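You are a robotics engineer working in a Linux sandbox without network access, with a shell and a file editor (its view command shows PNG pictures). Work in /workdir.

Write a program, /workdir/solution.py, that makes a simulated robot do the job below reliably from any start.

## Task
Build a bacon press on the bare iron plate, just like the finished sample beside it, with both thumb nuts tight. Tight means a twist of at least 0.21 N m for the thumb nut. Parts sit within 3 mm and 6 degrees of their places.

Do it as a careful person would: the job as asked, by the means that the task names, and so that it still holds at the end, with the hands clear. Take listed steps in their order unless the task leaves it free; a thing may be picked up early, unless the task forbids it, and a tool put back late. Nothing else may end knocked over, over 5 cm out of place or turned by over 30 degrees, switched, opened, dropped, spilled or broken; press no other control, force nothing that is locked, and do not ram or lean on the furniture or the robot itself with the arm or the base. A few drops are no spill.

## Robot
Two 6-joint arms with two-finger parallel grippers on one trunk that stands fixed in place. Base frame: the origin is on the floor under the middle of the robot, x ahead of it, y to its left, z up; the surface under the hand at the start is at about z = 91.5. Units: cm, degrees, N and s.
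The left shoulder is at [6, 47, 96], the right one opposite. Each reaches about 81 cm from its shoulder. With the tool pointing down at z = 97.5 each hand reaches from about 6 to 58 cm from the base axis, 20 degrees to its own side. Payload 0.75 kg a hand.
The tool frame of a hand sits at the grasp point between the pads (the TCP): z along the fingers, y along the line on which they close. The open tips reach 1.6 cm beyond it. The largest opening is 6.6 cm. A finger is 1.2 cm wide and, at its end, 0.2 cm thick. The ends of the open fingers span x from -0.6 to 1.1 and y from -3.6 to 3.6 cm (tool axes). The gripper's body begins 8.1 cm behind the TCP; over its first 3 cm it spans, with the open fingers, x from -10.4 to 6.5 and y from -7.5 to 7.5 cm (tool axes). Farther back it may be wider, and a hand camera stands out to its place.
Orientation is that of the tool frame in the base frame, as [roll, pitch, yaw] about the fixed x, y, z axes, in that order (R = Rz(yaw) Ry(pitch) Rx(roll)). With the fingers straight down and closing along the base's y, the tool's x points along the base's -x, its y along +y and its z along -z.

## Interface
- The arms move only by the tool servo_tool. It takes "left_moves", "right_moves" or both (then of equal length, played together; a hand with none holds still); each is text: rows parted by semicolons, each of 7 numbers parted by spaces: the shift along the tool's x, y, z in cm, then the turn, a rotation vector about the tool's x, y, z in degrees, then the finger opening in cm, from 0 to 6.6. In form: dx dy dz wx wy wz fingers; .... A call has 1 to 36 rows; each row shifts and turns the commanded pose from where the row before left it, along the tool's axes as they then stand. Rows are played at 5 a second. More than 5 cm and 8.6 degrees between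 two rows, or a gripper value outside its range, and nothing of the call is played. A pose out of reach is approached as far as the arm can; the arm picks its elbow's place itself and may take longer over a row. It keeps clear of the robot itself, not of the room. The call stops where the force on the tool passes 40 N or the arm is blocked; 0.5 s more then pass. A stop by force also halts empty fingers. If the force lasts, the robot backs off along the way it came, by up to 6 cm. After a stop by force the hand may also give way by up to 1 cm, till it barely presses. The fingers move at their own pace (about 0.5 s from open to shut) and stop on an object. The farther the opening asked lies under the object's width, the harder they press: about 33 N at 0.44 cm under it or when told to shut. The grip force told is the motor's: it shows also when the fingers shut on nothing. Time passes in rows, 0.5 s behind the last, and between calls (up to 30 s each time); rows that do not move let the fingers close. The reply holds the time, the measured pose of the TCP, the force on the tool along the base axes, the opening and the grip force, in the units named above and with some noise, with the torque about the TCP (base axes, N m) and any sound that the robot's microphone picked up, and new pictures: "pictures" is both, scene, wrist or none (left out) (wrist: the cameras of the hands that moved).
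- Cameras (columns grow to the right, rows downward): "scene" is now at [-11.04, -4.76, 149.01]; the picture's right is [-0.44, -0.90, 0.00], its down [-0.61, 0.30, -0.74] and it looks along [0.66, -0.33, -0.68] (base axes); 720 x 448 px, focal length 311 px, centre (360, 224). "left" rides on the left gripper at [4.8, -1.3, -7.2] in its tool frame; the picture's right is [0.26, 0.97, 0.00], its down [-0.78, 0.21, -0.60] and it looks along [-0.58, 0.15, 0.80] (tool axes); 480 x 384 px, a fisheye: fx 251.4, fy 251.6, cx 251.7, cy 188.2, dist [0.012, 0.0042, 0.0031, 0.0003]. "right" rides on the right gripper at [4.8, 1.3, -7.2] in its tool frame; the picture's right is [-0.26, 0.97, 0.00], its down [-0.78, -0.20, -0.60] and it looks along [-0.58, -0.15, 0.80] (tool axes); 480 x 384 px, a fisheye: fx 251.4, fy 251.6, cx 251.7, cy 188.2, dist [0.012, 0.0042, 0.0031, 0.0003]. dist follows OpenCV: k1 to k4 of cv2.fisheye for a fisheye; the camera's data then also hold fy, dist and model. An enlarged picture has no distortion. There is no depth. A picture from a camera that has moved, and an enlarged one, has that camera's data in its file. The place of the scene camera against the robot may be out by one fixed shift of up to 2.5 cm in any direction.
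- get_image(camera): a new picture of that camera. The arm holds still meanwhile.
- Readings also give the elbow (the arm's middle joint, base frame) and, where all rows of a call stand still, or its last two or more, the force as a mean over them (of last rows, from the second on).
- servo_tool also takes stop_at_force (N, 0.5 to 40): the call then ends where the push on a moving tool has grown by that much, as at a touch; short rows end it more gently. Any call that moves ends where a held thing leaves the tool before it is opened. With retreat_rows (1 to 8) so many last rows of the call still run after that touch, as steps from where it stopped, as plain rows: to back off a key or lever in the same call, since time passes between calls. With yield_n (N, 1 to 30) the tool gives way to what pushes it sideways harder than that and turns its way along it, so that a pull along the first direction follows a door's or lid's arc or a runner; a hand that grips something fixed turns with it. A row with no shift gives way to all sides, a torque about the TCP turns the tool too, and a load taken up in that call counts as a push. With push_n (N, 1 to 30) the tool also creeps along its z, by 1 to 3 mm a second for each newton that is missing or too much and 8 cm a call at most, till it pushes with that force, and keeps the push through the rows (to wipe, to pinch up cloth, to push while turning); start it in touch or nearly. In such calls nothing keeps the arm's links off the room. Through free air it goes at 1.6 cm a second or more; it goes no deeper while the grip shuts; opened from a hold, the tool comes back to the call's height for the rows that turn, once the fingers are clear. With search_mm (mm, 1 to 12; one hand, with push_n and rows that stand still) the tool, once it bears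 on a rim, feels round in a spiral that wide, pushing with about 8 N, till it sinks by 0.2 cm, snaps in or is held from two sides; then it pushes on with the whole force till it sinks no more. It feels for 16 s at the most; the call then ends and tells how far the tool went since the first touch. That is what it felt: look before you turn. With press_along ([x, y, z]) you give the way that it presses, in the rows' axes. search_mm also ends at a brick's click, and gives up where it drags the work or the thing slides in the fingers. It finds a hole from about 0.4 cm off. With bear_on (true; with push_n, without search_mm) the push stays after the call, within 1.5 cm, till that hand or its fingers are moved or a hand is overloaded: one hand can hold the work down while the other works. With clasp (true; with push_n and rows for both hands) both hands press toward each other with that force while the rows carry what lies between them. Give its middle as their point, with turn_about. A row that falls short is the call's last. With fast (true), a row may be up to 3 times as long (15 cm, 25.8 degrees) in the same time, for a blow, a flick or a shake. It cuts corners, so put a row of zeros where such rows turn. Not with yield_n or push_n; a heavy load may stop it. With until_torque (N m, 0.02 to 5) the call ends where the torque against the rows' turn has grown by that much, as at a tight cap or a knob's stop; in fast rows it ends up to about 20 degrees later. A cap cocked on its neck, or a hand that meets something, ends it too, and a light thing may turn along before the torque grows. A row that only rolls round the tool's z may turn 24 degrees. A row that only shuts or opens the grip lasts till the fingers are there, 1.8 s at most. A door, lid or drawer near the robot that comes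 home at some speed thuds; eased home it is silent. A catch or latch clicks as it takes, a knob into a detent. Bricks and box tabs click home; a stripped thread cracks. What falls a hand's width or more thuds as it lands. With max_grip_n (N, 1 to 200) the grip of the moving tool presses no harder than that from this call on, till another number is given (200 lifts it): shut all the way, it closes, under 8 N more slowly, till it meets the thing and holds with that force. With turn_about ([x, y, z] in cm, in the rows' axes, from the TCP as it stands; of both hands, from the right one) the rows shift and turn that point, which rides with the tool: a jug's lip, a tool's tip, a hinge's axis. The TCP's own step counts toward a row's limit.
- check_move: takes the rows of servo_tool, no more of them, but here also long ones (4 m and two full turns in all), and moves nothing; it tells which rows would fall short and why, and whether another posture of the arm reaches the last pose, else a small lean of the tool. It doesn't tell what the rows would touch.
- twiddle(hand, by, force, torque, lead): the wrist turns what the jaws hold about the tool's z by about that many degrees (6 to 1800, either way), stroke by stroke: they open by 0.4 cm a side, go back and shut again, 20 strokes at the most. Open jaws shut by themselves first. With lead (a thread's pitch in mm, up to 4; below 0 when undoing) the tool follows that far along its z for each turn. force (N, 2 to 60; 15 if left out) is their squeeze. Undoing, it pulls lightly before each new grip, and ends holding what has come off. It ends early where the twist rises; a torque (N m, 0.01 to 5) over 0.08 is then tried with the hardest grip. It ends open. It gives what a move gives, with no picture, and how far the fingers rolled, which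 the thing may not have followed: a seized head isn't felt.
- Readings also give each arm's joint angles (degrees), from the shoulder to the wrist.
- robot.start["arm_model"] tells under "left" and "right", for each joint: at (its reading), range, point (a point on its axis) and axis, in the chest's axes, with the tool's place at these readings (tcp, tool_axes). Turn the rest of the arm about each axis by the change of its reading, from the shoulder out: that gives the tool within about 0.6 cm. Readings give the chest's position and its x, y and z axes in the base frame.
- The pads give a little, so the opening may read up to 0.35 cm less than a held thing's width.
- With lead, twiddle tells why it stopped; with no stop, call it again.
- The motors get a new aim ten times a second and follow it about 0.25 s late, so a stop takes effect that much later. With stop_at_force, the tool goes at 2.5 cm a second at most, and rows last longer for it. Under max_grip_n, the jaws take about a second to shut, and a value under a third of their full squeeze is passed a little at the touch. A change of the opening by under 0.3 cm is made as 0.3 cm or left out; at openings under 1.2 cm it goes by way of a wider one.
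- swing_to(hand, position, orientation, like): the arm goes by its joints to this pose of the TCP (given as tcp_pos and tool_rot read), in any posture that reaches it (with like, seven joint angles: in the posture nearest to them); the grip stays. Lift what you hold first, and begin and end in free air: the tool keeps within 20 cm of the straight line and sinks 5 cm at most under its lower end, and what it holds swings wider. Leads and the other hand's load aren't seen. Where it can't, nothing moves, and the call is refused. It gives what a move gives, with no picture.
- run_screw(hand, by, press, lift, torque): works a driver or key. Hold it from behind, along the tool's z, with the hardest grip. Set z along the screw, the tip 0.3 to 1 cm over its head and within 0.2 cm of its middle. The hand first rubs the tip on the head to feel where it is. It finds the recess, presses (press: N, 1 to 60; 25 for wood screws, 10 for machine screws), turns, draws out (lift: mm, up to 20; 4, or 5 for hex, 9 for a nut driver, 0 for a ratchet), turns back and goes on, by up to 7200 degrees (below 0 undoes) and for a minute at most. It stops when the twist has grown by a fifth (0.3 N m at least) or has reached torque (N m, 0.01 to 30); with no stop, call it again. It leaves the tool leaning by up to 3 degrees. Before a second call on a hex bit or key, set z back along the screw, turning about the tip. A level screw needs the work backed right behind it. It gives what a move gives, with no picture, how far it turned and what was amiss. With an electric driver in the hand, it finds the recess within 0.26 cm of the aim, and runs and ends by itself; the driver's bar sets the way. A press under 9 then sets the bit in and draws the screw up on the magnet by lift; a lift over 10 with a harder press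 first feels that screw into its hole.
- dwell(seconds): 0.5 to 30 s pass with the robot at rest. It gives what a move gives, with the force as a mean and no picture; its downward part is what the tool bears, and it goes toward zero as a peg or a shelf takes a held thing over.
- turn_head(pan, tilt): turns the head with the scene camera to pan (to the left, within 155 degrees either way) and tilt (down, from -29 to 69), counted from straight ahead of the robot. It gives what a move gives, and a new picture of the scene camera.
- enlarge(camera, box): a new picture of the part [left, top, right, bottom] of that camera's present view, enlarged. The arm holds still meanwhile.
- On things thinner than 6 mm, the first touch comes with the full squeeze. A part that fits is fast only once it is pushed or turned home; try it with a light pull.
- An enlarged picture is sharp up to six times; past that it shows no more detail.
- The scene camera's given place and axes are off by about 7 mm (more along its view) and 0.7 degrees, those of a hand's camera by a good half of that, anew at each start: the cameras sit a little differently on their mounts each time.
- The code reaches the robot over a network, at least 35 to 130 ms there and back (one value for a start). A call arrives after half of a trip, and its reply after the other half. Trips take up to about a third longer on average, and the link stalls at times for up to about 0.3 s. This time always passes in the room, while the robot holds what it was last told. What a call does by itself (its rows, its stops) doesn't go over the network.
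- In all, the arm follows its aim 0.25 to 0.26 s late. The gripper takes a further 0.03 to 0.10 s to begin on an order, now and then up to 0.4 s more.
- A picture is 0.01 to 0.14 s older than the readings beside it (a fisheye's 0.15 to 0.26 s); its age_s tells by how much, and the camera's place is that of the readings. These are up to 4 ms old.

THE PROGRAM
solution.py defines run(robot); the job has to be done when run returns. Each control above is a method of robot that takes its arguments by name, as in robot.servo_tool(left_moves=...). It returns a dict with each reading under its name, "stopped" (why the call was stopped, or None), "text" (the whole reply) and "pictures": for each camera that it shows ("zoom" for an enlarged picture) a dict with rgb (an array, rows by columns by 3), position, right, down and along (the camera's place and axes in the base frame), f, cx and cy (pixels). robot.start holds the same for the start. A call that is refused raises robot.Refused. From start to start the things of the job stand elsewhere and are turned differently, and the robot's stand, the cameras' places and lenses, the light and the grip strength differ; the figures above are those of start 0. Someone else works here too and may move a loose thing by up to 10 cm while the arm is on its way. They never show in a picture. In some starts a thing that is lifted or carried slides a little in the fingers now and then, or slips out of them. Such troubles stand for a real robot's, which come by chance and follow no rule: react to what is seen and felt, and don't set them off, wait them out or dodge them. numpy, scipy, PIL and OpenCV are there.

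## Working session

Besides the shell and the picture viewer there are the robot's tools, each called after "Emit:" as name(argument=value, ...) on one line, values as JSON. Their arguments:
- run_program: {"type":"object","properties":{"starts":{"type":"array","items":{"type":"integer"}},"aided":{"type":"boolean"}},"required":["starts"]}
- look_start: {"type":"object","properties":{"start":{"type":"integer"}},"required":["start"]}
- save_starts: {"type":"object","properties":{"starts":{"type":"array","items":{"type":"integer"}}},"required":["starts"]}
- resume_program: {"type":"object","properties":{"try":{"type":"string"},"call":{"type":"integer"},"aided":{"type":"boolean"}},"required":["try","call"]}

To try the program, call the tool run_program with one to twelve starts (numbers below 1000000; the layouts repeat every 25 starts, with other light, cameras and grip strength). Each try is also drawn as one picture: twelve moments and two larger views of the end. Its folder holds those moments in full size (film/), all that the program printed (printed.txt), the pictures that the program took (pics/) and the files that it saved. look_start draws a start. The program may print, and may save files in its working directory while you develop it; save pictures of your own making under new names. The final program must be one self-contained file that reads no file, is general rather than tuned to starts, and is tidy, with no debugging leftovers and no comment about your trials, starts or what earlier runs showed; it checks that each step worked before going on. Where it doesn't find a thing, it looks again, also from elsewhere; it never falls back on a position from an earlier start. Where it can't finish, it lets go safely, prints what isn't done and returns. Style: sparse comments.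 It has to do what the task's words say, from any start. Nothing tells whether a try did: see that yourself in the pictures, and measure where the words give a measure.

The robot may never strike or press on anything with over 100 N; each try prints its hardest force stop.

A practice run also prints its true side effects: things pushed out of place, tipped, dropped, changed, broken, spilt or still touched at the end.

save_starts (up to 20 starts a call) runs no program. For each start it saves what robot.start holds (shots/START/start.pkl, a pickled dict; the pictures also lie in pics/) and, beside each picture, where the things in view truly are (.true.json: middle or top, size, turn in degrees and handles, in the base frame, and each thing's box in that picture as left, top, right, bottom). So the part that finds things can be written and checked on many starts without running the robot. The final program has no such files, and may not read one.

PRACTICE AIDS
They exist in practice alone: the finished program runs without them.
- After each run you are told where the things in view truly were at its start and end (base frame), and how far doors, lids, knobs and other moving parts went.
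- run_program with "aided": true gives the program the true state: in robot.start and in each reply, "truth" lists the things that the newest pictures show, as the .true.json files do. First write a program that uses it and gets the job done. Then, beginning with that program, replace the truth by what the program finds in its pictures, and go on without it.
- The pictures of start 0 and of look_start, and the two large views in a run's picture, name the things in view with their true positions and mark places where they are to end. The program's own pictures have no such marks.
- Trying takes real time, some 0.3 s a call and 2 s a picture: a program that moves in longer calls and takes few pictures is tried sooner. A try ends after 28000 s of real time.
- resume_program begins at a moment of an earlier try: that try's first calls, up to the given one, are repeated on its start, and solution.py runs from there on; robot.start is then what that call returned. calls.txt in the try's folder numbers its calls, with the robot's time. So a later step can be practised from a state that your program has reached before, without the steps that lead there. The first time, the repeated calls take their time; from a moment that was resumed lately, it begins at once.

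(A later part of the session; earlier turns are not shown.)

```bash
cd /workdir; cat src/h_build.py
```

```text
# ---------------------------------------------------------------- handling

IN_HAND = np.array([0.08, 0.08, 0.1, 1 * DEG, 1 * DEG, 1 * DEG])
SLIPPED = np.array([0.05, 0.05, 0.2, 2 * DEG, 2 * DEG, 0.5 * DEG])
SWUNG = np.array([0.05, 0.05, 0.1, 2 * DEG, 4.5 * DEG, 0.5 * DEG])


class Handler(Planner):
    """Moves the arms about, and takes, leaves and pulls things."""

    @staticmethod
    def level(part):
        """The height of a part's underside over the table, at its higher hole."""
        return apply(part.locate(), np.outer([-1, 1], [STUD_X * (not part.shape.round), 0, 0]))[:, 2].max() - TABLE

    def travel(self, arm, goal):
        """Goes up, across and down, slowly at both ends."""
        stride = 2.5 if arm.laden else 4.0
        start, end = (arm.joints_for(arm.raised(T, CRUISE)) for T in (arm.locate(), goal))
        across = [arm.joints_for(arm.raised(arm.locate(q=q), CRUISE)) for q in arm.pace(start, end, stride)]
        path = [arm.q] + arm.pace(arm.q, start, stride) + across + arm.pace(end, arm.joints_for(goal), stride)
        if len(path) > 1:
            first, last = ([a + (b - a) * share for share in (0.4, 0.12)] for a, b in (path[:2], path[:-3:-1]))
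            arm.follow(first[::-1] + path[1:-1] + last + path[-1:], quick=True)

    def go_home(self, but=None):
        for arm in self.arms:
            if arm is not but and np.linalg.norm((arm.locate() - arm.home)[:3, 3]) > 7:
                self.travel(arm, arm.home)

    def overlook(self, arm, xy, turn=0, lean=0):
        """Points the hand camera at a spot from high up, from a side that is turned so far against the shoulder's."""
        yaw, back = arm.outward(xy) + turn * DEG, np.clip(arm.radius(xy) - 20, 2, 13)
        T = arm.raised(pose((*xy - back * unit(yaw), TABLE), facing(yaw, lean * DEG)), CRUISE)
        self.travel(arm, pose(T[:3, 3], facing(heading(xy - T[:2, 3]), lean * DEG)))

    def calibrate(self, arm):
        """Measures the hand camera against the fingers, and the joints against the things on the table."""
        marks = [thing for thing in self.standing(self.sample, self.plate) if not thing.shape.small] or [self.plate]
        if not marks[0].known:
            raise Setback('the head camera shows too little')
        nearest, seen, arm.opening = min(marks, key=lambda thing: arm.radius(thing.xy)), 0, 3.0
        second = self.plate if self.plate.known else nearest
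        for thing, turn, lean in ((nearest, 0, 0), (second, 0, 15), (nearest, 65, 0), (nearest, -65, 0)):
            self.overlook(arm, thing.xy, turn, lean)
            arm.calibrated = arm.calibrated or self.look_at_fingers(arm)
            seen += bool(self.look_around(arm))
        arm.calibrated = arm.calibrated and seen > 1
        if not arm.calibrated:
            raise Setback('the %s hand camera shows too little' % arm.side)

    def ready(self, arm):
        """Whether a plan for the arm can go ahead; a first use is spent on calibration."""
        return arm.calibrated or self.calibrate(arm)

    def visit(self, xy, turn=0):
        """Brings the nearer hand's camera to bear on a spot. Returns that arm."""
        arm = min(self.arms, key=lambda arm: arm.radius(xy) + 15 * (arm is self.left))
        self.go_home(but=arm)
        self.ready(arm)
        arm.opening = 6.6
        self.overlook(arm, xy, turn)
        self.look_around(arm)
        return arm

    def examine(self, part):
        """Has a close look at a part that may have toppled."""
        if not any(self.identify(self.visit(part.xy, turn), part) for turn in (0, 60, -60)):
            self.lose(part)
            raise Setback('the %s cannot be made out' % part.name)
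        part.doubtful = False

    def scout(self, thing):
        """Looks for a missing thing with the hand cameras: behind the tall things first, then all over the table."""
        views = [(tall.xy, turn) for tall in (self.plate, self.sample) if tall.known for turn in (-75, 75)]
        for xy, turn in views + [(xy, 0) for xy in lattice(WORK_LOW + 12, WORK_HIGH - 14, 27)]:
            self.scan(self.visit(xy, turn), thing)
            if thing.known:
                break

    def require(self, arm, thing):
        """Looks at a thing, once more with wider doubt if need be, and gives it up as moved if it is not there."""
        if self.look(arm, thing):
            return
        self.belief.loosen(thing, on_top(0.5, 3))
        self.belief.loosen(arm.offsets, np.full(6, 0.3 * DEG))
        if not self.look(arm, thing):
            if thing is not self.plate:
                self.lose(thing)
            raise Setback('the %s is not where it was' % thing.name)

    def close_on(self, thing, place, grasp):
        """Brings the fingers round a thing, whose grasped spot is place(), and shuts them."""
        _, arm, yaw, lean, tilt = grasp

        def aim():
            along = yaw + wrap(yaw_of(place()) - yaw, np.pi)
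            return holding(thing.kind, place(), yaw if thing.shape.round or thing is self.plate else along, lean, tilt)

        arm.opening = opening_for(thing.kind)
        self.travel(arm, backed(aim(), thing.kind))
        for _ in range(3):
            self.require(arm, thing)
            off = between(arm.locate(), backed(aim(), thing.kind))
            if np.linalg.norm(off[:2]) < 0.6 and np.linalg.norm(off[3:]) < 3 * DEG:
                break
            arm.slide(backed(aim(), thing.kind))
        arm.slide(aim() @ pose((0, 0, -0.9)))
        self.look(arm, thing)
        slack = 0.5 if thing is self.plate else 0.2
        if arm.settle(aim(), (0, 0, 1), 0.7 * slack, slack) > slack + 0.45:
            raise Setback('the fingers do not get down to the %s' % thing.name)
        self.shut(arm, thing)

    def shut(self, arm, thing):
        arm.grip(0.0)
        if abs(arm.width + 0.1 - (0.6 if thing is self.plate else thing.shape.width)) > 0.4:
            raise Setback('the fingers missed the %s' % thing.name)

    def take(self, part, grasp):
        part.doubtful = True
        self.close_on(part, part.locate, grasp)
        arm, T, W = grasp.arm, grasp.arm.locate(), part.locate()
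        held = inv(T) @ flat(part.xy, heading(np.cross(T[:3, 1], UP)), W[2, 3]) @ pose(R=rot([grasp.tilt, 0, 0]))
        held[1, 3] = 0
        if (T @ held)[:3, 0] @ W[:3, 0] < 0:
            held = held @ HALF_TURN
        if part.kind == 'weight' and arm.leverage(T) > LEVERAGE:
            arm.slide(self.haul(arm, part, W, T)[1], 0.5, learn=False)
        part.put(held, IN_HAND * (4 if grasp.tilt else 1), arm)
        arm.held, arm.origin = part, (W, grasp)
        self.load_changed(arm, part)
        arm.lift(3.0, 1.0)
        self.check_held(arm, exactly=False)
        part.doubtful = False

    def load_changed(self, arm, part):
        if part.kind == 'weight':
            self.belief.loosen(arm.offsets, np.array([0, 0.4, 0.4, 0.2, 0.4, 0]) * DEG)

    def see_held(self, arm, pushed=False):
        """Measures how the part now sits between the fingers. Returns whether it could."""
        for sigma in (SWUNG if pushed and not arm.held.shape.round else SLIPPED, 4 * SLIPPED):
            self.belief.loosen(arm.held, sigma)
            if arm.holds and self.look(arm, arm.held):
                return True
        return False

    def check_held(self, arm, pushed=False, exactly=True):
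        if not self.see_held(arm, pushed) and (exactly or not arm.holds):
            raise Setback('the %s has slipped' % arm.held.name)

    def setting(self, part, W, yaw):
        """The tool's pose that puts the held part at W, with the hand turned near yaw."""
        tool = inv(self.belief.value[part])
        turn = wrap(yaw - heading(-(W @ tool)[:3, 0]))
        return W @ pose(R=about_z(turn if part.shape.round else np.pi * np.round(turn / np.pi))) @ tool

    def let_go(self, arm, T, sigma, carrier=None):
        part, arm.held = arm.held, None
        part.put(T, sigma, carrier)
        arm.grip(opening_for(part.kind))
        self.load_changed(arm, part)

    def put_down(self, W, grasp, righting=False):
        """Leaves the held part on the table: the same way up as it was, or else turned over."""
        arm, part = grasp.arm, grasp.arm.held

        def aim(gap):
            R = facing(grasp.yaw, grasp.lean, grasp.tilt) if righting else self.setting(part, W, grasp.yaw)[:3, :3]
            X = apply(pose(R=R) @ self.belief.value[part], np.vstack(part.shape.solids + part.shape.lines))
            return pose(np.r_[W[:2, 3] - (X.min(0) + X.max(0))[:2] / 2, TABLE + gap - X[:, 2].min()], R)

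        self.travel(arm, arm.raised(aim(0), 5.0))
        self.check_held(arm, exactly=False)
        arm.slide(aim(0.5), 1.0)
        arm.slide(aim(-0.15), 0.3, learn=False)
        self.let_go(arm, flat(W[:2, 3], grasp.yaw if righting else yaw_of(part.locate())), on_top(0.4, 3))
        arm.slide(backed(arm.locate(), part.kind))
        if righting:
            part.kind, part.doubtful = RIGHTING[part.kind][0], True
        else:
            self.require(arm, part)

    def relay(self, part, lane=()):
        """Moves a part to a better place, turning it over if it has toppled. Returns whether there was a way."""
        righting = part.kind in RIGHTING and self.plan_righting(part, lane)
        plan = righting or self.plan_relay(part, lane)
        if plan and self.ready(plan[1].arm):
            self.take(part, plan[1])
            self.put_down(*plan[2:], bool(righting))
        return bool(plan)

    def set_aside(self, arm):
        plan = self.plan_spot(arm, arm.held, self.spots(arm.held, ()), arm.origin[1].lean)
        self.put_down(*plan[1:] if plan else arm.origin)

    def pull(self, x, grasp, shift):
        self.close_on(self.plate, lambda: self.on_stud(x, self.stack_height()), grasp)
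        arm, T = grasp.arm, grasp.arm.locate()
        arm.slide(shifted(T, shift), 0.8, learn=False)
        self.plate.put(shifted(self.plate.locate(), (arm.locate() - T)[:3, 3] * [1, 1, 0]), on_top(1, 15))
        arm.grip(opening_for('plate'))
        arm.slide(backed(arm.locate(), 'plate'))

    def fetch_plate(self):
        """One step toward having the plate where the right hand can work on it: clear its way, or pull it."""
        studs = {x: self.on_stud(x, self.stack_height()) for x in (-STUD_X, STUD_X)}
        grasps = {x: [grasp for arm in self.arms for lean in LEANS for grasp in [self.grasp(arm, self.plate, W, lean)] if grasp]
                  for x, W in studs.items()}
        stuck = set()
        for x, shift, lane, blocking in self.lanes([x for x in studs if grasps[x]]):
            for part in [] if stuck.issuperset(blocking) else sorted(blocking, key=lambda part: self.right.radius(part.xy)):
                if part not in stuck and self.relay(part, lane):
                    return
                stuck.add(part)
            plan = not blocking and self.plan_pull(studs[x], grasps[x], shift)
            if plan:
                relaid = any(self.relay(part, lane) for part in self.shut_in(lane[-1]))
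                return relaid or self.ready(plan[1].arm) and self.pull(x, *plan[1:])
        raise Setback('there is no way to bring the plate within reach')

    def recover(self):
        """Frees the hands after a setback, keeping hold of what they still carry."""
        for arm in self.arms:
            if arm.held and not arm.holds:
                self.lose(arm.held)
                arm.held = None
            if arm.laden and arm.leverage(arm.locate()) > LEVERAGE + 5:
                arm.slide(shifted(arm.locate(), -(self.level(arm.held) + 0.15) * UP), 0.5, learn=False)
                self.let_go(arm, flat(arm.held.xy, yaw_of(arm.held.locate())), on_top(0.4, 3))
            if not arm.held and not arm.opening:
                arm.grip(min(6.6, arm.width + 1.6))
            if arm.locate()[2, 3] < TABLE + HOVER + 2:
                arm.lift(TABLE + HOVER + 3 - arm.locate()[2, 3])
```

```bash
cd /workdir; cat src/i_build.py
```

```text
# ---------------------------------------------------------------- building

TIGHT, FIRM = 0.33, 0.26  # N m: a twist that is enough when felt once, and one that is enough when it lasts


class Builder(Handler):
    """Stacks the parts on the studs and tightens the nuts."""

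    def __init__(self, robot):
        super().__init__(robot)
        self.tight, self.sought, self.relaid, self.setbacks, self.troubled = [], [], [], 0, False

    def take_aim(self, part, x, yaw, move):
        """Measures the held part, the plate and the tips of the studs from the side, and ends above them."""
        arm, studs = self.right, [x] if part.shape.round else [-STUD_X, STUD_X]
        for i, T in enumerate(self.viewpoints(arm, self.setting(part, self.on_stud(x, HOVER), yaw), studs)):
            (arm.slide if i else move)(T)
            if not i:
                self.check_held(arm)
            (self.look if i else self.require)(arm, self.plate)
            for tip in (self.tips[stud] for stud in studs):
                if self.in_sight(arm, tip):
                    self.look(arm, tip)
        arm.slide(self.setting(part, self.on_stud(x, HOVER), yaw))
        self.look(arm, self.plate)

    def hop(self, part, W, yaw, level, count, nudge):
        """Tries to get the held part down past a level where its holes may catch. Later tries are set off from W."""
        arm, radius = self.right, (nudge + 0.007 * count) * bool(count)
        W = flat(W[:2, 3] + radius * unit(2.4 * count), yaw_of(W) + 0.6 * DEG * np.sin(4 * count))

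        def aim(height):
            return self.setting(part, shifted(W, (level + height) * UP), yaw)

        arm.slide(aim(0.8), 0.5)
        arm.settle(aim(0.4), self.belief.value[part][:3, 3], 0.05)
        arm.slide(aim(-0.3), 0.25, learn=False)
        arm.slide(shifted(arm.locate(), (aim(-0.95) - arm.locate())[2, 3] * UP), 0.25, learn=False, press=True)
        self.check_held(arm, pushed=True)
        return self.level(part) < level - 0.4

    def thread(self, part, x, yaw):
        """Brings the held part's holes over the tips of the studs."""
        arm, tips = self.right, STUD_TOP - 0.7 * (part.kind == 'shield')
        self.take_aim(part, x, yaw, partial(self.travel, arm))
        for count in range(13):
            if count % 4 == 1:
                arm.lift(HOVER - self.level(part))
                self.take_aim(part, x, yaw, arm.slide)
            if self.hop(part, self.on_stud(x, 0), yaw, tips, count, 0.11):
                return
        raise Setback('the %s does not go on the stud' % part.name)

    def lower(self, part, seat, yaw):
        """Lets the held part down its studs in stages, easing it past any place where it catches."""
        arm, counts = self.right, iter(range(1, 21))
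        for _ in range(16):
            W, goal = flat(part.xy, yaw_of(part.locate())), self.level(part) - 1.3
            last = goal < seat + 0.1
            arm.slide(self.setting(part, shifted(W, (seat - 0.25 if last else goal) * UP), yaw), 0.5, learn=False, press=last)
            # A bar that catches at one end swings in the fingers, so that the hand shows only half of it.
            felt = seat + (part.locate()[2, 3] - TABLE - seat) * (2 if last and not part.shape.round else 1)
            if last or felt > goal + 0.5:
                self.see_held(arm, pushed=True)
            level = max(felt, self.level(part))
            if not arm.holds or last and level < seat + 0.7:
                return
            if level > goal + 0.5 and not any(self.hop(part, W, yaw, level, count, 0.05) for count in counts):
                break
        raise Setback('the %s sticks on the stud' % part.name)

    def mount(self, part, x, seat, grasp):
        self.thread(part, x, grasp.yaw)
        if part.kind == 'nut':
            self.right.held = None
            part.put(pose((x, 0, seat)), IN_HAND * [1, 1, 3, 1, 1, 1], self.plate)
            self.mounted.append(part)
            return self.run_down(part, seat)
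        self.lower(part, seat, grasp.yaw)
        self.let_go(self.right, pose((x, 0, seat)), IN_HAND, self.plate)
        if self.inspect(part) > seat + 0.5:
            self.take(part, grasp)
            raise Setback('the %s does not lie on its seat' % part.name)
        self.mounted.append(part)

    def inspect(self, part):
        """Draws the open hand back from a part on the studs. Returns the level at which it is seen."""
        arm = self.right
        arm.lift(3.0)
        self.belief.loosen(part, [0, 0, 0.25, 0, 0, 0])
        seen = self.look(arm, part)
        arm.lift(max(0.5, TABLE + HOVER + 1.6 - arm.locate()[2, 3]))
        if not seen:
            self.belief.loosen(part, [0, 0, 0.5, 0, 0, 0])
            self.look(arm, part)
        return self.level(part)

    def tighten(self, idle):
        """Turns the held nut on in small steps. Returns the twists that were felt, less the wrist's own friction."""
        arm, twists = self.right, []
        while arm.order[5] < arm.limits[5, 1] and len(twists) < 20 and max(twists, default=0) < TIGHT:
            arm.roll(arm.order[5] + (6 if twists and twists[-1] < FIRM else 3) * DEG, 3 * DEG)
            twists.append(arm.twist - idle)
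            if len(twists) > 2 and twists[-1] < 0.06:
                break
        return twists

    def run_down(self, nut, seat):
        """Turns the nut that the fingers hold, stroke by stroke, until it is tight."""
        arm, (start, end) = self.right, self.right.limits[5]
        height, idle, twists = TABLE + seat + 0.6 + FINGER_TIP, [0.05], [0.0]
        for stroke in range(14):
            stopped = arm.roll(end, 16 * DEG, until_torque=0.12)
            if stopped:
                twists += self.tighten(np.median(idle))
            else:
                idle.append(arm.twist)
            if stopped or not stroke:
                arm.relax()
            arm.grip(opening_for('nut'))
            if max(twists) >= TIGHT or np.sum(np.array(twists) > FIRM) > 7:
                self.belief.loosen(self.plate, on_top(0.2, 1.5))
                if self.inspect(nut) > seat + 0.4:
                    raise Setback('the nut binds above its seat')
                return self.tight.append(nut)
            arm.roll(start, 23 * DEG)
            if abs(height - arm.locate()[2, 3]) > 0.15:
                arm.settle(shifted(arm.locate(), (height - arm.locate()[2, 3]) * UP), (0, 0, 1), 0.15, 0.15)
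            self.shut(arm, nut)
        raise Setback('the nut does not get tight')

    def find_on_stud(self, part):
        """Sees whether a lost part sits on the stud that it was meant for."""
        name, x, seat = STEPS[len(self.mounted)]
        for turn in (-50, 50) if part.name == name and self.plate.known else ():
            arm = self.visit(self.on_stud(x, 0)[:2, 3] + 5 * unit(self.right.outward(self.plate.xy)), turn)
            part.kind = name
            part.put(pose((x, 0, seat)), IN_HAND * [1, 1, 3, 1, 1, 1], self.plate)
            if self.sight(arm, self.picture_of(arm, part), part, 0.5):
                part.doubtful = False
                return self.mounted.append(part)
            self.lose(part)

    def seek(self, thing):
        if self.sought.count(thing) > 2:
            raise Hopeless('the %s is nowhere to be seen' % thing.name)
        self.sought.append(thing)
        if thing.doubtful:
            self.find_on_stud(thing)
        if not thing.known:
            self.scout(thing)

    def add_part(self):
        """Mounts the next part, or first brings it, or something that hems it in, to a better place."""
        name, x, seat = STEPS[len(self.mounted)]
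        loose = self.loose()
        parts = [part for part in loose if part.name == name]
        if not parts:
            return self.seek(next(thing for thing in self.things if thing.name == name and not thing.known))
        plan = cheapest(self.plan_mount(part, x, seat) for part in parts if part.kind == name)
        if plan:
            _, part, take, leave = plan
            self.take(part, take)
            return self.mount(part, x, seat, leave)
        gaps = {other: min(other.distance(apply(part.locate(), part.shape.foot)).min() for part in parts) for other in loose}
        for part in sorted(loose, key=lambda part: gaps[part] + 6 * max(0, self.relaid.count(part) - 2 * (part in parts))):
            if gaps[part] < 12 and self.relay(part):
                return self.relaid.append(part)
        raise Setback('no %s can be reached' % name)

    def advance(self):
        """Does the next thing that is due."""
        for arm in self.arms:
            if arm.held:
                return self.set_aside(arm)
        if not self.right.calibrated:
            return self.calibrate(self.right)
        for thing in self.things:
            if not thing.known and (thing is self.plate or thing not in self.sought):
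                return self.seek(thing)
            if thing.known and thing.doubtful:
                return self.examine(thing)
        for nut, (name, _, seat) in zip(self.mounted, STEPS):
            if name == 'nut' and nut not in self.tight:
                self.belief.loosen(nut, [0, 0, 0.3, 0, 0, 0])
                self.close_on(nut, nut.locate, Grasp(0, self.right, self.right.outward(nut.xy), 0.0, 0.0))
                return self.run_down(nut, seat)
        return self.add_part() if self.off_station(self.plate.locate()) < 0 else self.fetch_plate()

    def empty_hands(self):
        for arm in self.arms:
            if arm.held:
                self.set_aside(arm)

    def attempt(self, *actions):
        """Does the actions in turn, and tells whether that went without a setback."""
        try:
            for action in (self.recover,) * self.troubled + actions:
                action()
            self.troubled = False
        except (Setback, self.robot.Refused) as setback:
            print('Setback: %s.' % setback)
            self.setbacks, self.troubled = self.setbacks + 1, True
        return not self.troubled

    def work(self):
        for _ in range(90):
            if len(self.tight) == 2:
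                return
            if self.setbacks > 14:
                break
            self.attempt(self.go_home, self.survey, self.advance)
        raise Hopeless('too much has gone wrong')

    def finish(self):
        any(self.attempt(self.empty_hands, self.go_home) for _ in range(4))
        if len(self.tight) == 2:
            print('The press is built and both nuts are tight.')
        else:
            missing = ', '.join(name for name, _, _ in STEPS[len(self.mounted):]) or 'none'
            print('Not done. Parts not mounted: %s. Nuts not tight: %d.' % (missing, 2 - len(self.tight)))


def run(robot):
    builder = Builder(robot)
    try:
        builder.work()
    except Hopeless as reason:
        print('Giving up: %s.' % reason)
    finally:
        builder.finish()
```

```bash
cd /workdir; cat src/b_vision.py src/c_belief.py src/e_survey.py
```

```text
# ---------------------------------------------------------------- pictures

def camera_pose(picture):
    axes = Rotation.from_matrix(np.c_[picture['right'], picture['down'], picture['along']])
    return pose(picture['position'], axes.as_matrix())


class View:
    """A picture, with its lens and the edges in it."""

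    def __init__(self, picture):
        self.rgb = picture['rgb']
        self.f, self.centre = picture['f'], np.array([picture['cx'], picture['cy']]) - 0.5
        self.dist = picture.get('dist')
        self.size = np.array(self.rgb.shape[1::-1])
        self.tone = cv2.GaussianBlur(16 * np.sqrt(self.rgb.astype(np.float32) + 8), (0, 0), 0.7)
        self.maps = {}

    def pixels(self, X):
        if self.dist is None:
            return self.centre + self.f * X[..., :2] / np.maximum(X[..., 2:], 0.3)
        r = np.linalg.norm(X[..., :2], axis=-1, keepdims=True) + 1e-9
        a = np.arctan2(r, X[..., 2:])
        return self.centre + self.f * X[..., :2] / r * a * np.polyval(np.r_[self.dist[::-1], 1], a * a)

    def rays(self, U):
        return np.c_[(np.atleast_2d(U) - self.centre) / self.f, np.ones(len(np.atleast_2d(U)))]

    def inside(self, U, margin=3):
        return np.all((U > margin) & (U < self.size - 1 - margin), axis=-1)

    def sample(self, image, U):
        U = U.astype(np.float32)
        return cv2.remap(image, U[..., 0], U[..., 1], cv2.INTER_LINEAR, borderMode=cv2.BORDER_REPLICATE)

    def edge_maps(self, spread):
        """Edge strength in 8 directions, widened to the given number of pixels."""
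        if spread not in self.maps:
            gx, gy = (cv2.Sobel(self.tone, -1, *d, scale=1 / 8) for d in ((1, 0), (0, 1)))
            g = np.sqrt((gx ** 2 + gy ** 2).mean(2))
            sharp = np.maximum(g - 0.7 * cv2.GaussianBlur(g, (0, 0), 3), 0)
            angle = np.arctan2(2 * (gx * gy).sum(2), (gx ** 2 - gy ** 2).sum(2)) / 2
            maps = [sharp / (sharp + 1.5) * np.cos(angle - k * np.pi / 8) ** 8 for k in range(8)]
            maps = [cv2.dilate(m.astype(np.float32), np.ones((spread, spread))) for m in maps]
            self.maps[spread] = np.array([cv2.GaussianBlur(m, (0, 0), 0.3 * spread + 0.3) for m in maps])
        return self.maps[spread]

    def cover(self, solids, grow=3):
        """Mask of what convex solids (in camera axes) hide."""
        mask = np.zeros(self.rgb.shape[:2], np.uint8)
        for X in solids:
            X = X[X[:, 2] > 0.3]
            if len(X) > 2:
                hull = cv2.convexHull(np.clip(self.pixels(X), -2e4, 2e4).astype(np.int32))
                cv2.fillConvexPoly(mask, hull, 1)
        return cv2.dilate(mask, np.ones((2 * grow + 1,) * 2)) > 0


def silhouette(solid, T):
    X = apply(T, solid)
    d = X.mean(0) / np.linalg.norm(X.mean(0))
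    a = np.cross(d, [0, 1, 0])
    plane = np.c_[X @ a, X @ np.cross(d, a)] / np.maximum(X @ d, 0.1)[:, None]
    order = cv2.convexHull((plane * 1000).astype(np.float32), returnPoints=False).ravel()
    return solid[np.r_[order, order[0]]]


def contour(view, shape, T, hidden=None, count=240):
    """Points on the edges that the view should show, with their pixels, normals and motion per twist."""
    lines, eye = [silhouette(s, T) for s in shape.solids], inv(T)[:3, 3]
    lines += [c for c in shape.lines if not shape.solids or np.cross(c[:-1], c[1:]).sum(0) @ (eye - c[0]) > 0]
    A, B = np.vstack([c[:-1] for c in lines]), np.vstack([c[1:] for c in lines])
    ends = [np.clip(view.pixels(apply(T, X)), -view.size, 2 * view.size) for X in (A, B)]
    run = np.r_[0, np.cumsum(np.linalg.norm(ends[1] - ends[0], axis=1) + 1e-9)]
    gap = max(2.0, run[-1] / count)
    at = np.arange(gap / 2, run[-1], gap)
    i = np.searchsorted(run, at) - 1
    along = B[i] - A[i]
    X = A[i] + along * ((at - run[i]) / (run[i + 1] - run[i]))[:, None]
    U = view.pixels(apply(T, X))
    t = view.pixels(apply(T, X + 0.01 * along)) - U
    N = np.c_[t[:, 1], -t[:, 0]] / (np.linalg.norm(t, axis=1, keepdims=True) + 1e-12)
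    ok = view.inside(U) & (apply(T, X)[:, 2] > 1)
    if hidden is not None:
        ok[ok] = ~hidden(apply(T, X[ok]), tuple(U[ok, ::-1].T.astype(int)))
    X, U, N = X[ok], U[ok], N[ok]
    J = np.stack([view.pixels(apply(T @ step(e), X)) - U for e in 1e-4 * np.eye(6)], -1) / 1e-4
    return U, N, J, ok.mean() if len(ok) else 0.0


def root(cov):
    value, vector = np.linalg.eigh(cov)
    return vector * np.sqrt(np.maximum(value, 0))


def rough_match(view, U, N, J, L):
    """Grid search along the three most uncertain ways in which the contour can move."""
    _, size, ways = np.linalg.svd(np.einsum('ni,nij->nj', N, J) @ L / np.sqrt(len(U) / 2), full_matrices=False)
    size, ways = size[:3], ways[:3]
    if size[0] < 1.2:
        return np.zeros(6), 2.0
    spread = 3
    while np.prod(2 * np.ceil(3 * size / spread) + 1) > 15000:
        spread += 2
    axes = [np.arange(-int(3 * s / spread + 0.5), int(3 * s / spread + 0.5) + 1) * spread / max(s, 1e-6) for s in size]
    Z = np.stack(np.meshgrid(*axes), -1).reshape(-1, 3)
    Z = Z[(Z ** 2).sum(1) < 11]
    some = slice(None, None, max(1, len(U) // 110))
    V = U[some] + np.einsum('nij,kj->kni', J[some] @ L @ ways.T, Z)
    V = np.clip(V + 0.5, 0, view.size - 1).astype(int)
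    bins = np.round(np.arctan2(N[some, 1], N[some, 0]) / (np.pi / 8)).astype(int) % 8
    score = view.edge_maps(spread)[bins, V[..., 1], V[..., 0]].mean(1) - 0.004 * (Z ** 2).sum(1)
    return L @ ways.T @ Z[score.argmax()], float(spread)


def edge_peaks(view, U, N, reach):
    """Offsets and strengths of the edges that cross each normal."""
    offsets = np.arange(-reach - 1, reach + 1.1, 0.5)
    line = U[:, None] + offsets[:, None] * N[:, None]
    side = np.c_[-N[:, 1], N[:, 0]][:, None]
    left, middle, right = (view.sample(view.tone, line + k * side) for k in (-1.0, 0.0, 1.0))
    tone = (left + middle + right) / 3
    g = np.sqrt(((tone[:, 2:] - tone[:, :-2]) ** 2).mean(2))
    across = np.sqrt(((right - left)[:, 2:-2] ** 2).mean(2)) / 2
    a, b, c = g[:, :-2], g[:, 1:-1], g[:, 2:]
    peak = (b > a) & (b >= c) & (across < 0.6 * b + 0.3)
    place = offsets[2:-2] + 0.25 * (a - c) / np.minimum(a - 2 * b + c, -1e-6)
    b = np.maximum(b - 0.8, 0)
    return np.where(peak, place, 0), np.where(peak, b / (b + 3), 0)


class Sighting:
    """A shape fitted to a view: its pose T there, and the evidence as a quadratic (H, g) about T."""

    def __init__(self, view, shape, T0, cov, hidden=None):
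        self.T, self.score, self.seen = T0, 0.0, 0.0
        self.H, self.g = np.zeros((6, 6)), np.zeros(6)
        L = root(cov)
        U, N, J, _ = contour(view, shape, T0, hidden)
        if len(U) < 20:
            return
        twist, width = rough_match(view, U, N, J, L)
        for width in (1.5 * width, max(0.6 * width, 1.5), 1.0):
            T = T0 @ step(twist)
            U, N, J, self.seen = contour(view, shape, T, hidden)
            if len(U) < 20:
                return
            place, strength = edge_peaks(view, U, N, np.ceil(2.5 * width))
            A, move, n = np.einsum('ni,nij->nj', N, J), np.zeros(6), np.arange(len(U))
            for w in width * np.array([1.0, 0.85, 0.7, 0.6]):
                fit = strength * np.exp(-0.5 * ((place - (A @ move)[:, None]) / w) ** 2)
                best = fit.argmax(1)
                weight = fit[n, best] * min(1.0, 60 / len(U)) / (0.7 * w) ** 2
                H, g = A.T @ (A * weight[:, None]), A.T @ (weight * place[n, best])
                z = np.linalg.solve(np.eye(6) + L.T @ H @ L, L.T @ (g + H @ twist))
                move = L @ z - twist
            twist = twist + move
        self.T, self.H, self.g = T0 @ step(twist), H, g - H @ move
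        self.score = float((strength * np.exp(-0.5 * (place - (A @ move)[:, None]) ** 2)).max(1).mean())
        self.points = U + N * (A @ move)[:, None], fit[n, best]


# ---------------------------------------------------------------- estimates

def nudged(value, twist):
    return value @ step(twist) if value.ndim == 2 else value + twist


class Belief:
    """Poses and joint offsets, six numbers each, with their common covariance (a Kalman filter)."""

    def __init__(self):
        self.value, self.slot, self.P = {}, {}, np.zeros((0, 0))

    def reset(self, key, value, sigma):
        if key not in self.slot:
            self.slot[key] = len(self.P) + np.arange(6)
            self.P = np.pad(self.P, (0, 6))
        self.P[self.slot[key]] = self.P[:, self.slot[key]] = 0
        self.value[key] = value
        self.loosen(key, sigma)

    def loosen(self, key, sigma):
        self.P[self.slot[key], self.slot[key]] += np.square(sigma)

    def predict(self, model):
        T, J = model(self.value), np.zeros((6, len(self.P)))
        for key, slot in self.slot.items():
            for i, e in zip(slot, 1e-5 * np.eye(6)):
                J[:, i] = between(T, model({**self.value, key: nudged(self.value[key], e)})) / 1e-5
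        return T, J

    def update(self, model, sighting, floor):
        """Takes in a sighting of model(values), trusting it no further than the covariance floor."""
        soften = np.linalg.inv(np.eye(6) + sighting.H @ floor)
        H, g = soften @ sighting.H, soften @ sighting.g
        before, change = self.value, np.zeros(len(self.P))
        for _ in range(2):
            T, J = self.predict(model)
            gain = self.P @ J.T @ np.linalg.inv(np.eye(6) + H @ J @ self.P @ J.T)
            change = gain @ (g - H @ (between(sighting.T, T) - J @ change))
            self.value = {key: nudged(before[key], change[slot]) for key, slot in self.slot.items()}
        self.P = self.P - gain @ H @ J @ self.P
        self.P = (self.P + self.P.T) / 2


def on_top(spread, turn):
    """Doubt about a thing that stands on a level surface."""
    return np.array([spread, spread, 0, 0, 0, turn * DEG])


class Thing:
    """Something whose pose is kept in the belief, relative to what carries it (a hand, the plate or nothing)."""

    def __init__(self, belief, name):
        self.belief, self.name, self.kind = belief, name, name
        self.known, self.doubtful, self.carrier = False, False, None

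    @property
    def shape(self):
        return SHAPES[self.kind]

    @property
    def kinds(self):
        """The ways in which it may be lying."""
        return [kind for kind in SHAPES if kind.endswith(self.name)] if self.doubtful else [self.kind]

    def put(self, T, sigma, carrier=None):
        self.known, self.carrier = True, carrier
        self.belief.reset(self, T, sigma * np.r_[np.ones(5), not self.shape.round])

    def locate(self, values=None):
        values = values or self.belief.value
        return self.carrier.locate(values) @ values[self] if self.carrier else values[self]

    @property
    def xy(self):
        return self.locate()[:2, 3]

    def distance(self, X):
        X = apply(inv(self.locate()), X)
        return np.min([block.distance(X) for block in self.shape.blocks], axis=0)


# ---------------------------------------------------------------- the view from the head

WORK_LOW, WORK_HIGH = np.array([24.0, -68.0]), np.array([69.0, 38.0])
# Brightness against the table top, and the log ratios of red to green and of green to blue.
COLOURS = {'plate': (0.17, 0.05, 0.06), 'sample': (0.17, 0.05, 0.06), 'weight': (0.35, 0.02, 0.01),
           'shield': (0.41, 0.47, 0.36), 'grip': (0.33, 0.25, 0.23), 'spacer': (0.7, 0.0, 0.0),
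           'ferrule': (0.5, 0.2, 0.62), 'nut': (0.46, 0.21, 0.66), 'table': (0.95, 0.0, 0.0)}


def bearings(kind):
    """The yaws at which a small part has to be tried."""
    return [0.0] if SHAPES[kind].round else np.arange(0, 360 if kind == 'lying nut' else 180, 30) * DEG


def stitched(tiles, f, low, high):
    """One picture, with the table top equally bright all over, from enlarged parts of one view."""
    size = np.ceil((high - low) * f).astype(int)
    rays = low + (lattice((0, 0), size - 1, 1).reshape(*size, 2).swapaxes(0, 1) + 0.5) / f
    total, weights = np.zeros((*size[::-1], 3), np.float32), np.full((*size[::-1], 1), 1e-6, np.float32)
    for tile in tiles:
        view = View(tile)
        U = view.centre + view.f * rays
        rgb = view.sample(view.rgb, U).astype(np.float32)
        weight = np.clip(np.minimum(U, view.size - 1 - U).min(-1, keepdims=True), 0, 30).astype(np.float32)
        shared = (weight[..., 0] > 0) & (weights[..., 0] > 1)
        gain = (total / weights)[shared].sum() / rgb[shared].sum() if shared.any() else 1.0
        total += gain * rgb * weight
        weights += weight
    rgb = total / weights
    grey = rgb.min(2)
    white = np.median(rgb[grey > 0.8 * np.percentile(grey, 90)], axis=0)
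    return {'rgb': rgb * (200 / white), 'f': f, 'cx': -low[0] * f, 'cy': -low[1] * f}


class Overview(View):
    """The stitched picture of the work area, and the search for things in it."""

    def __init__(self, picture, camera):
        super().__init__(picture)
        self.camera = camera
        logs = np.log((cv2.GaussianBlur(self.rgb, (0, 0), 1.0) + 2) / 200)
        self.colour = np.dstack([np.log(np.exp(logs).mean(2)), -np.diff(logs, axis=2)])
        self.bare = cv2.morphologyEx((self.likeness('table') > 0.3).astype(np.uint8), cv2.MORPH_OPEN, np.ones((5, 5)))
        _, labels, stats, _ = cv2.connectedComponentsWithStats(self.bare)
        top = (labels == 1 + stats[1:, cv2.CC_STAT_AREA].argmax()).astype(np.uint8)
        self.table = cv2.fillConvexPoly(np.zeros_like(top), cv2.convexHull(cv2.findNonZero(top)), 1)
        self.unclaimed = self.table > 0

    def likeness(self, kind):
        if kind not in self.maps:
            bright, red, blue = COLOURS[kind.split()[-1]]
            off = (self.colour - [np.log(bright), red, blue]) / [0.27, 0.07 + 0.1 * red, 0.07 + 0.15 * blue]
            self.maps[kind] = np.exp(-0.5 * (off ** 2).sum(2)).astype(np.float32)
        return self.maps[kind]

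    def at(self, image, X):
        U = self.pixels(apply(inv(self.camera()), X))
        return self.sample(image, U.reshape(len(X), -1, 2)).reshape(U.shape[:-1]) * self.inside(U, 0)

    def on_table(self, X):
        """Whether points lie on the top; the table's front face looks the same, hence the second test."""
        return (self.at(self.table, X) > 0) & (self.at(self.table, X - 3.5 * UP) > 0)

    def solids(self, blocks, T):
        return [apply(inv(self.camera()) @ T, block.solid) for block in blocks]

    def claim(self, shape, T):
        self.unclaimed &= ~self.cover(self.solids(shape.blocks, T), 2)

    def fit(self, kind, shape, T, sigma):
        """The sighting of a shape near the pose T, with its place in the room and its merit."""
        hidden = self.cover(self.solids(shape.stack, T)) | ~self.unclaimed & (self.table > 0)
        found = Sighting(self, shape, inv(self.camera()) @ T, np.diag(sigma ** 2), lambda X, pixels: hidden[pixels])
        found.kind, found.place = kind, self.camera() @ found.T
        face = self.cover([apply(found.T, shape.solids[0])], 0) & ~hidden
        colour = self.likeness(kind)[face].mean() if face.any() else 0.0
        found.merit = found.score * min(1.0, colour / 0.35, found.seen / 0.45)
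        return found

    def find_long(self, kind, shape):
        """The best sighting of a bar or a plate: a patch of its colour first, then its edges."""
        cell = 1 / 3
        grid = lattice(WORK_LOW, WORK_HIGH, cell)
        grid = np.c_[grid, np.full(len(grid), TABLE + 0.7 * shape.height)].reshape(len(np.unique(grid[:, 0])), -1, 3)
        patch = self.at(self.likeness(kind) * self.unclaimed, grid).astype(np.float32)
        near = lattice((-12, -12), (12, 12), cell).reshape(73, 73, 2)
        yaws, answers = np.arange(0, 180, 7.5) * DEG, []
        for yaw in yaws:
            beyond = (np.abs(near @ about_z(yaw)[:2, :2]) - [shape.length / 2, shape.width / 2]).max(2)
            inner, band = beyond < 0, (beyond > 0.8) & (beyond < 2)
            answers.append(cv2.filter2D(patch, -1, inner / inner.sum() - 0.7 * band / band.sum(),
                                        borderType=cv2.BORDER_CONSTANT))
        answers, fits = np.array(answers), []
        for _ in range(1 if kind == 'plate' else 2):
            k, i, j = np.unravel_index(answers.argmax(), answers.shape)
            fits.append(self.fit(kind, shape, flat(grid[i, j], yaws[k]), on_top(1.0, 5)))
            answers[:, np.linalg.norm(grid - grid[i, j], axis=2) < 5] = -1
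        return max(fits, key=lambda fit: fit.merit)

    def specks(self):
        """Rays to small things that nothing known accounts for."""
        grey = np.float32(self.tone.min(2))
        gx, gy = (cv2.Sobel(grey, -1, *d, scale=1 / 8) * self.unclaimed for d in ((1, 0), (0, 1)))
        size = np.sqrt(gx ** 2 + gy ** 2) + 4
        xx, xy, yy = (cv2.GaussianBlur(a * b / size ** 2, (0, 0), 10) for a, b in ((gx, gx), (gx, gy), (gy, gy)))
        corner = (xx + yy) / 2 - np.hypot((xx - yy) / 2, xy)
        v, u = np.nonzero((corner == cv2.dilate(corner, np.ones((15, 15)))) & (corner > 0.006) & self.unclaimed)
        order = np.argsort(-corner[v, u])[:25]
        return self.rays(np.c_[u, v][order]) @ self.camera()[:3, :3].T

    def find_small(self, kinds):
        """Sightings of small parts, the best first and none on top of another."""
        fits, eye = [], self.camera()[:3, 3]
        for ray in self.specks():
            for kind in kinds:
                shape = SHAPES[kind]
                xy = (eye + ray * (TABLE + 0.7 * shape.height - eye[2]) / ray[2])[:2]
                if np.all((xy > WORK_LOW - 6) & (xy < WORK_HIGH + 3)):
                    doubt = on_top(0.8, 0 if shape.round else 12)
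                    fits += [self.fit(kind, shape, flat(xy, yaw), doubt) for yaw in bearings(kind)]
        best = []
        for fit in sorted(fits, key=lambda fit: -fit.merit):
            if fit.merit > 0.42 and all(np.linalg.norm((fit.place - other.place)[:2, 3]) > 1.8 for other in best):
                best.append(fit)
        return best
```

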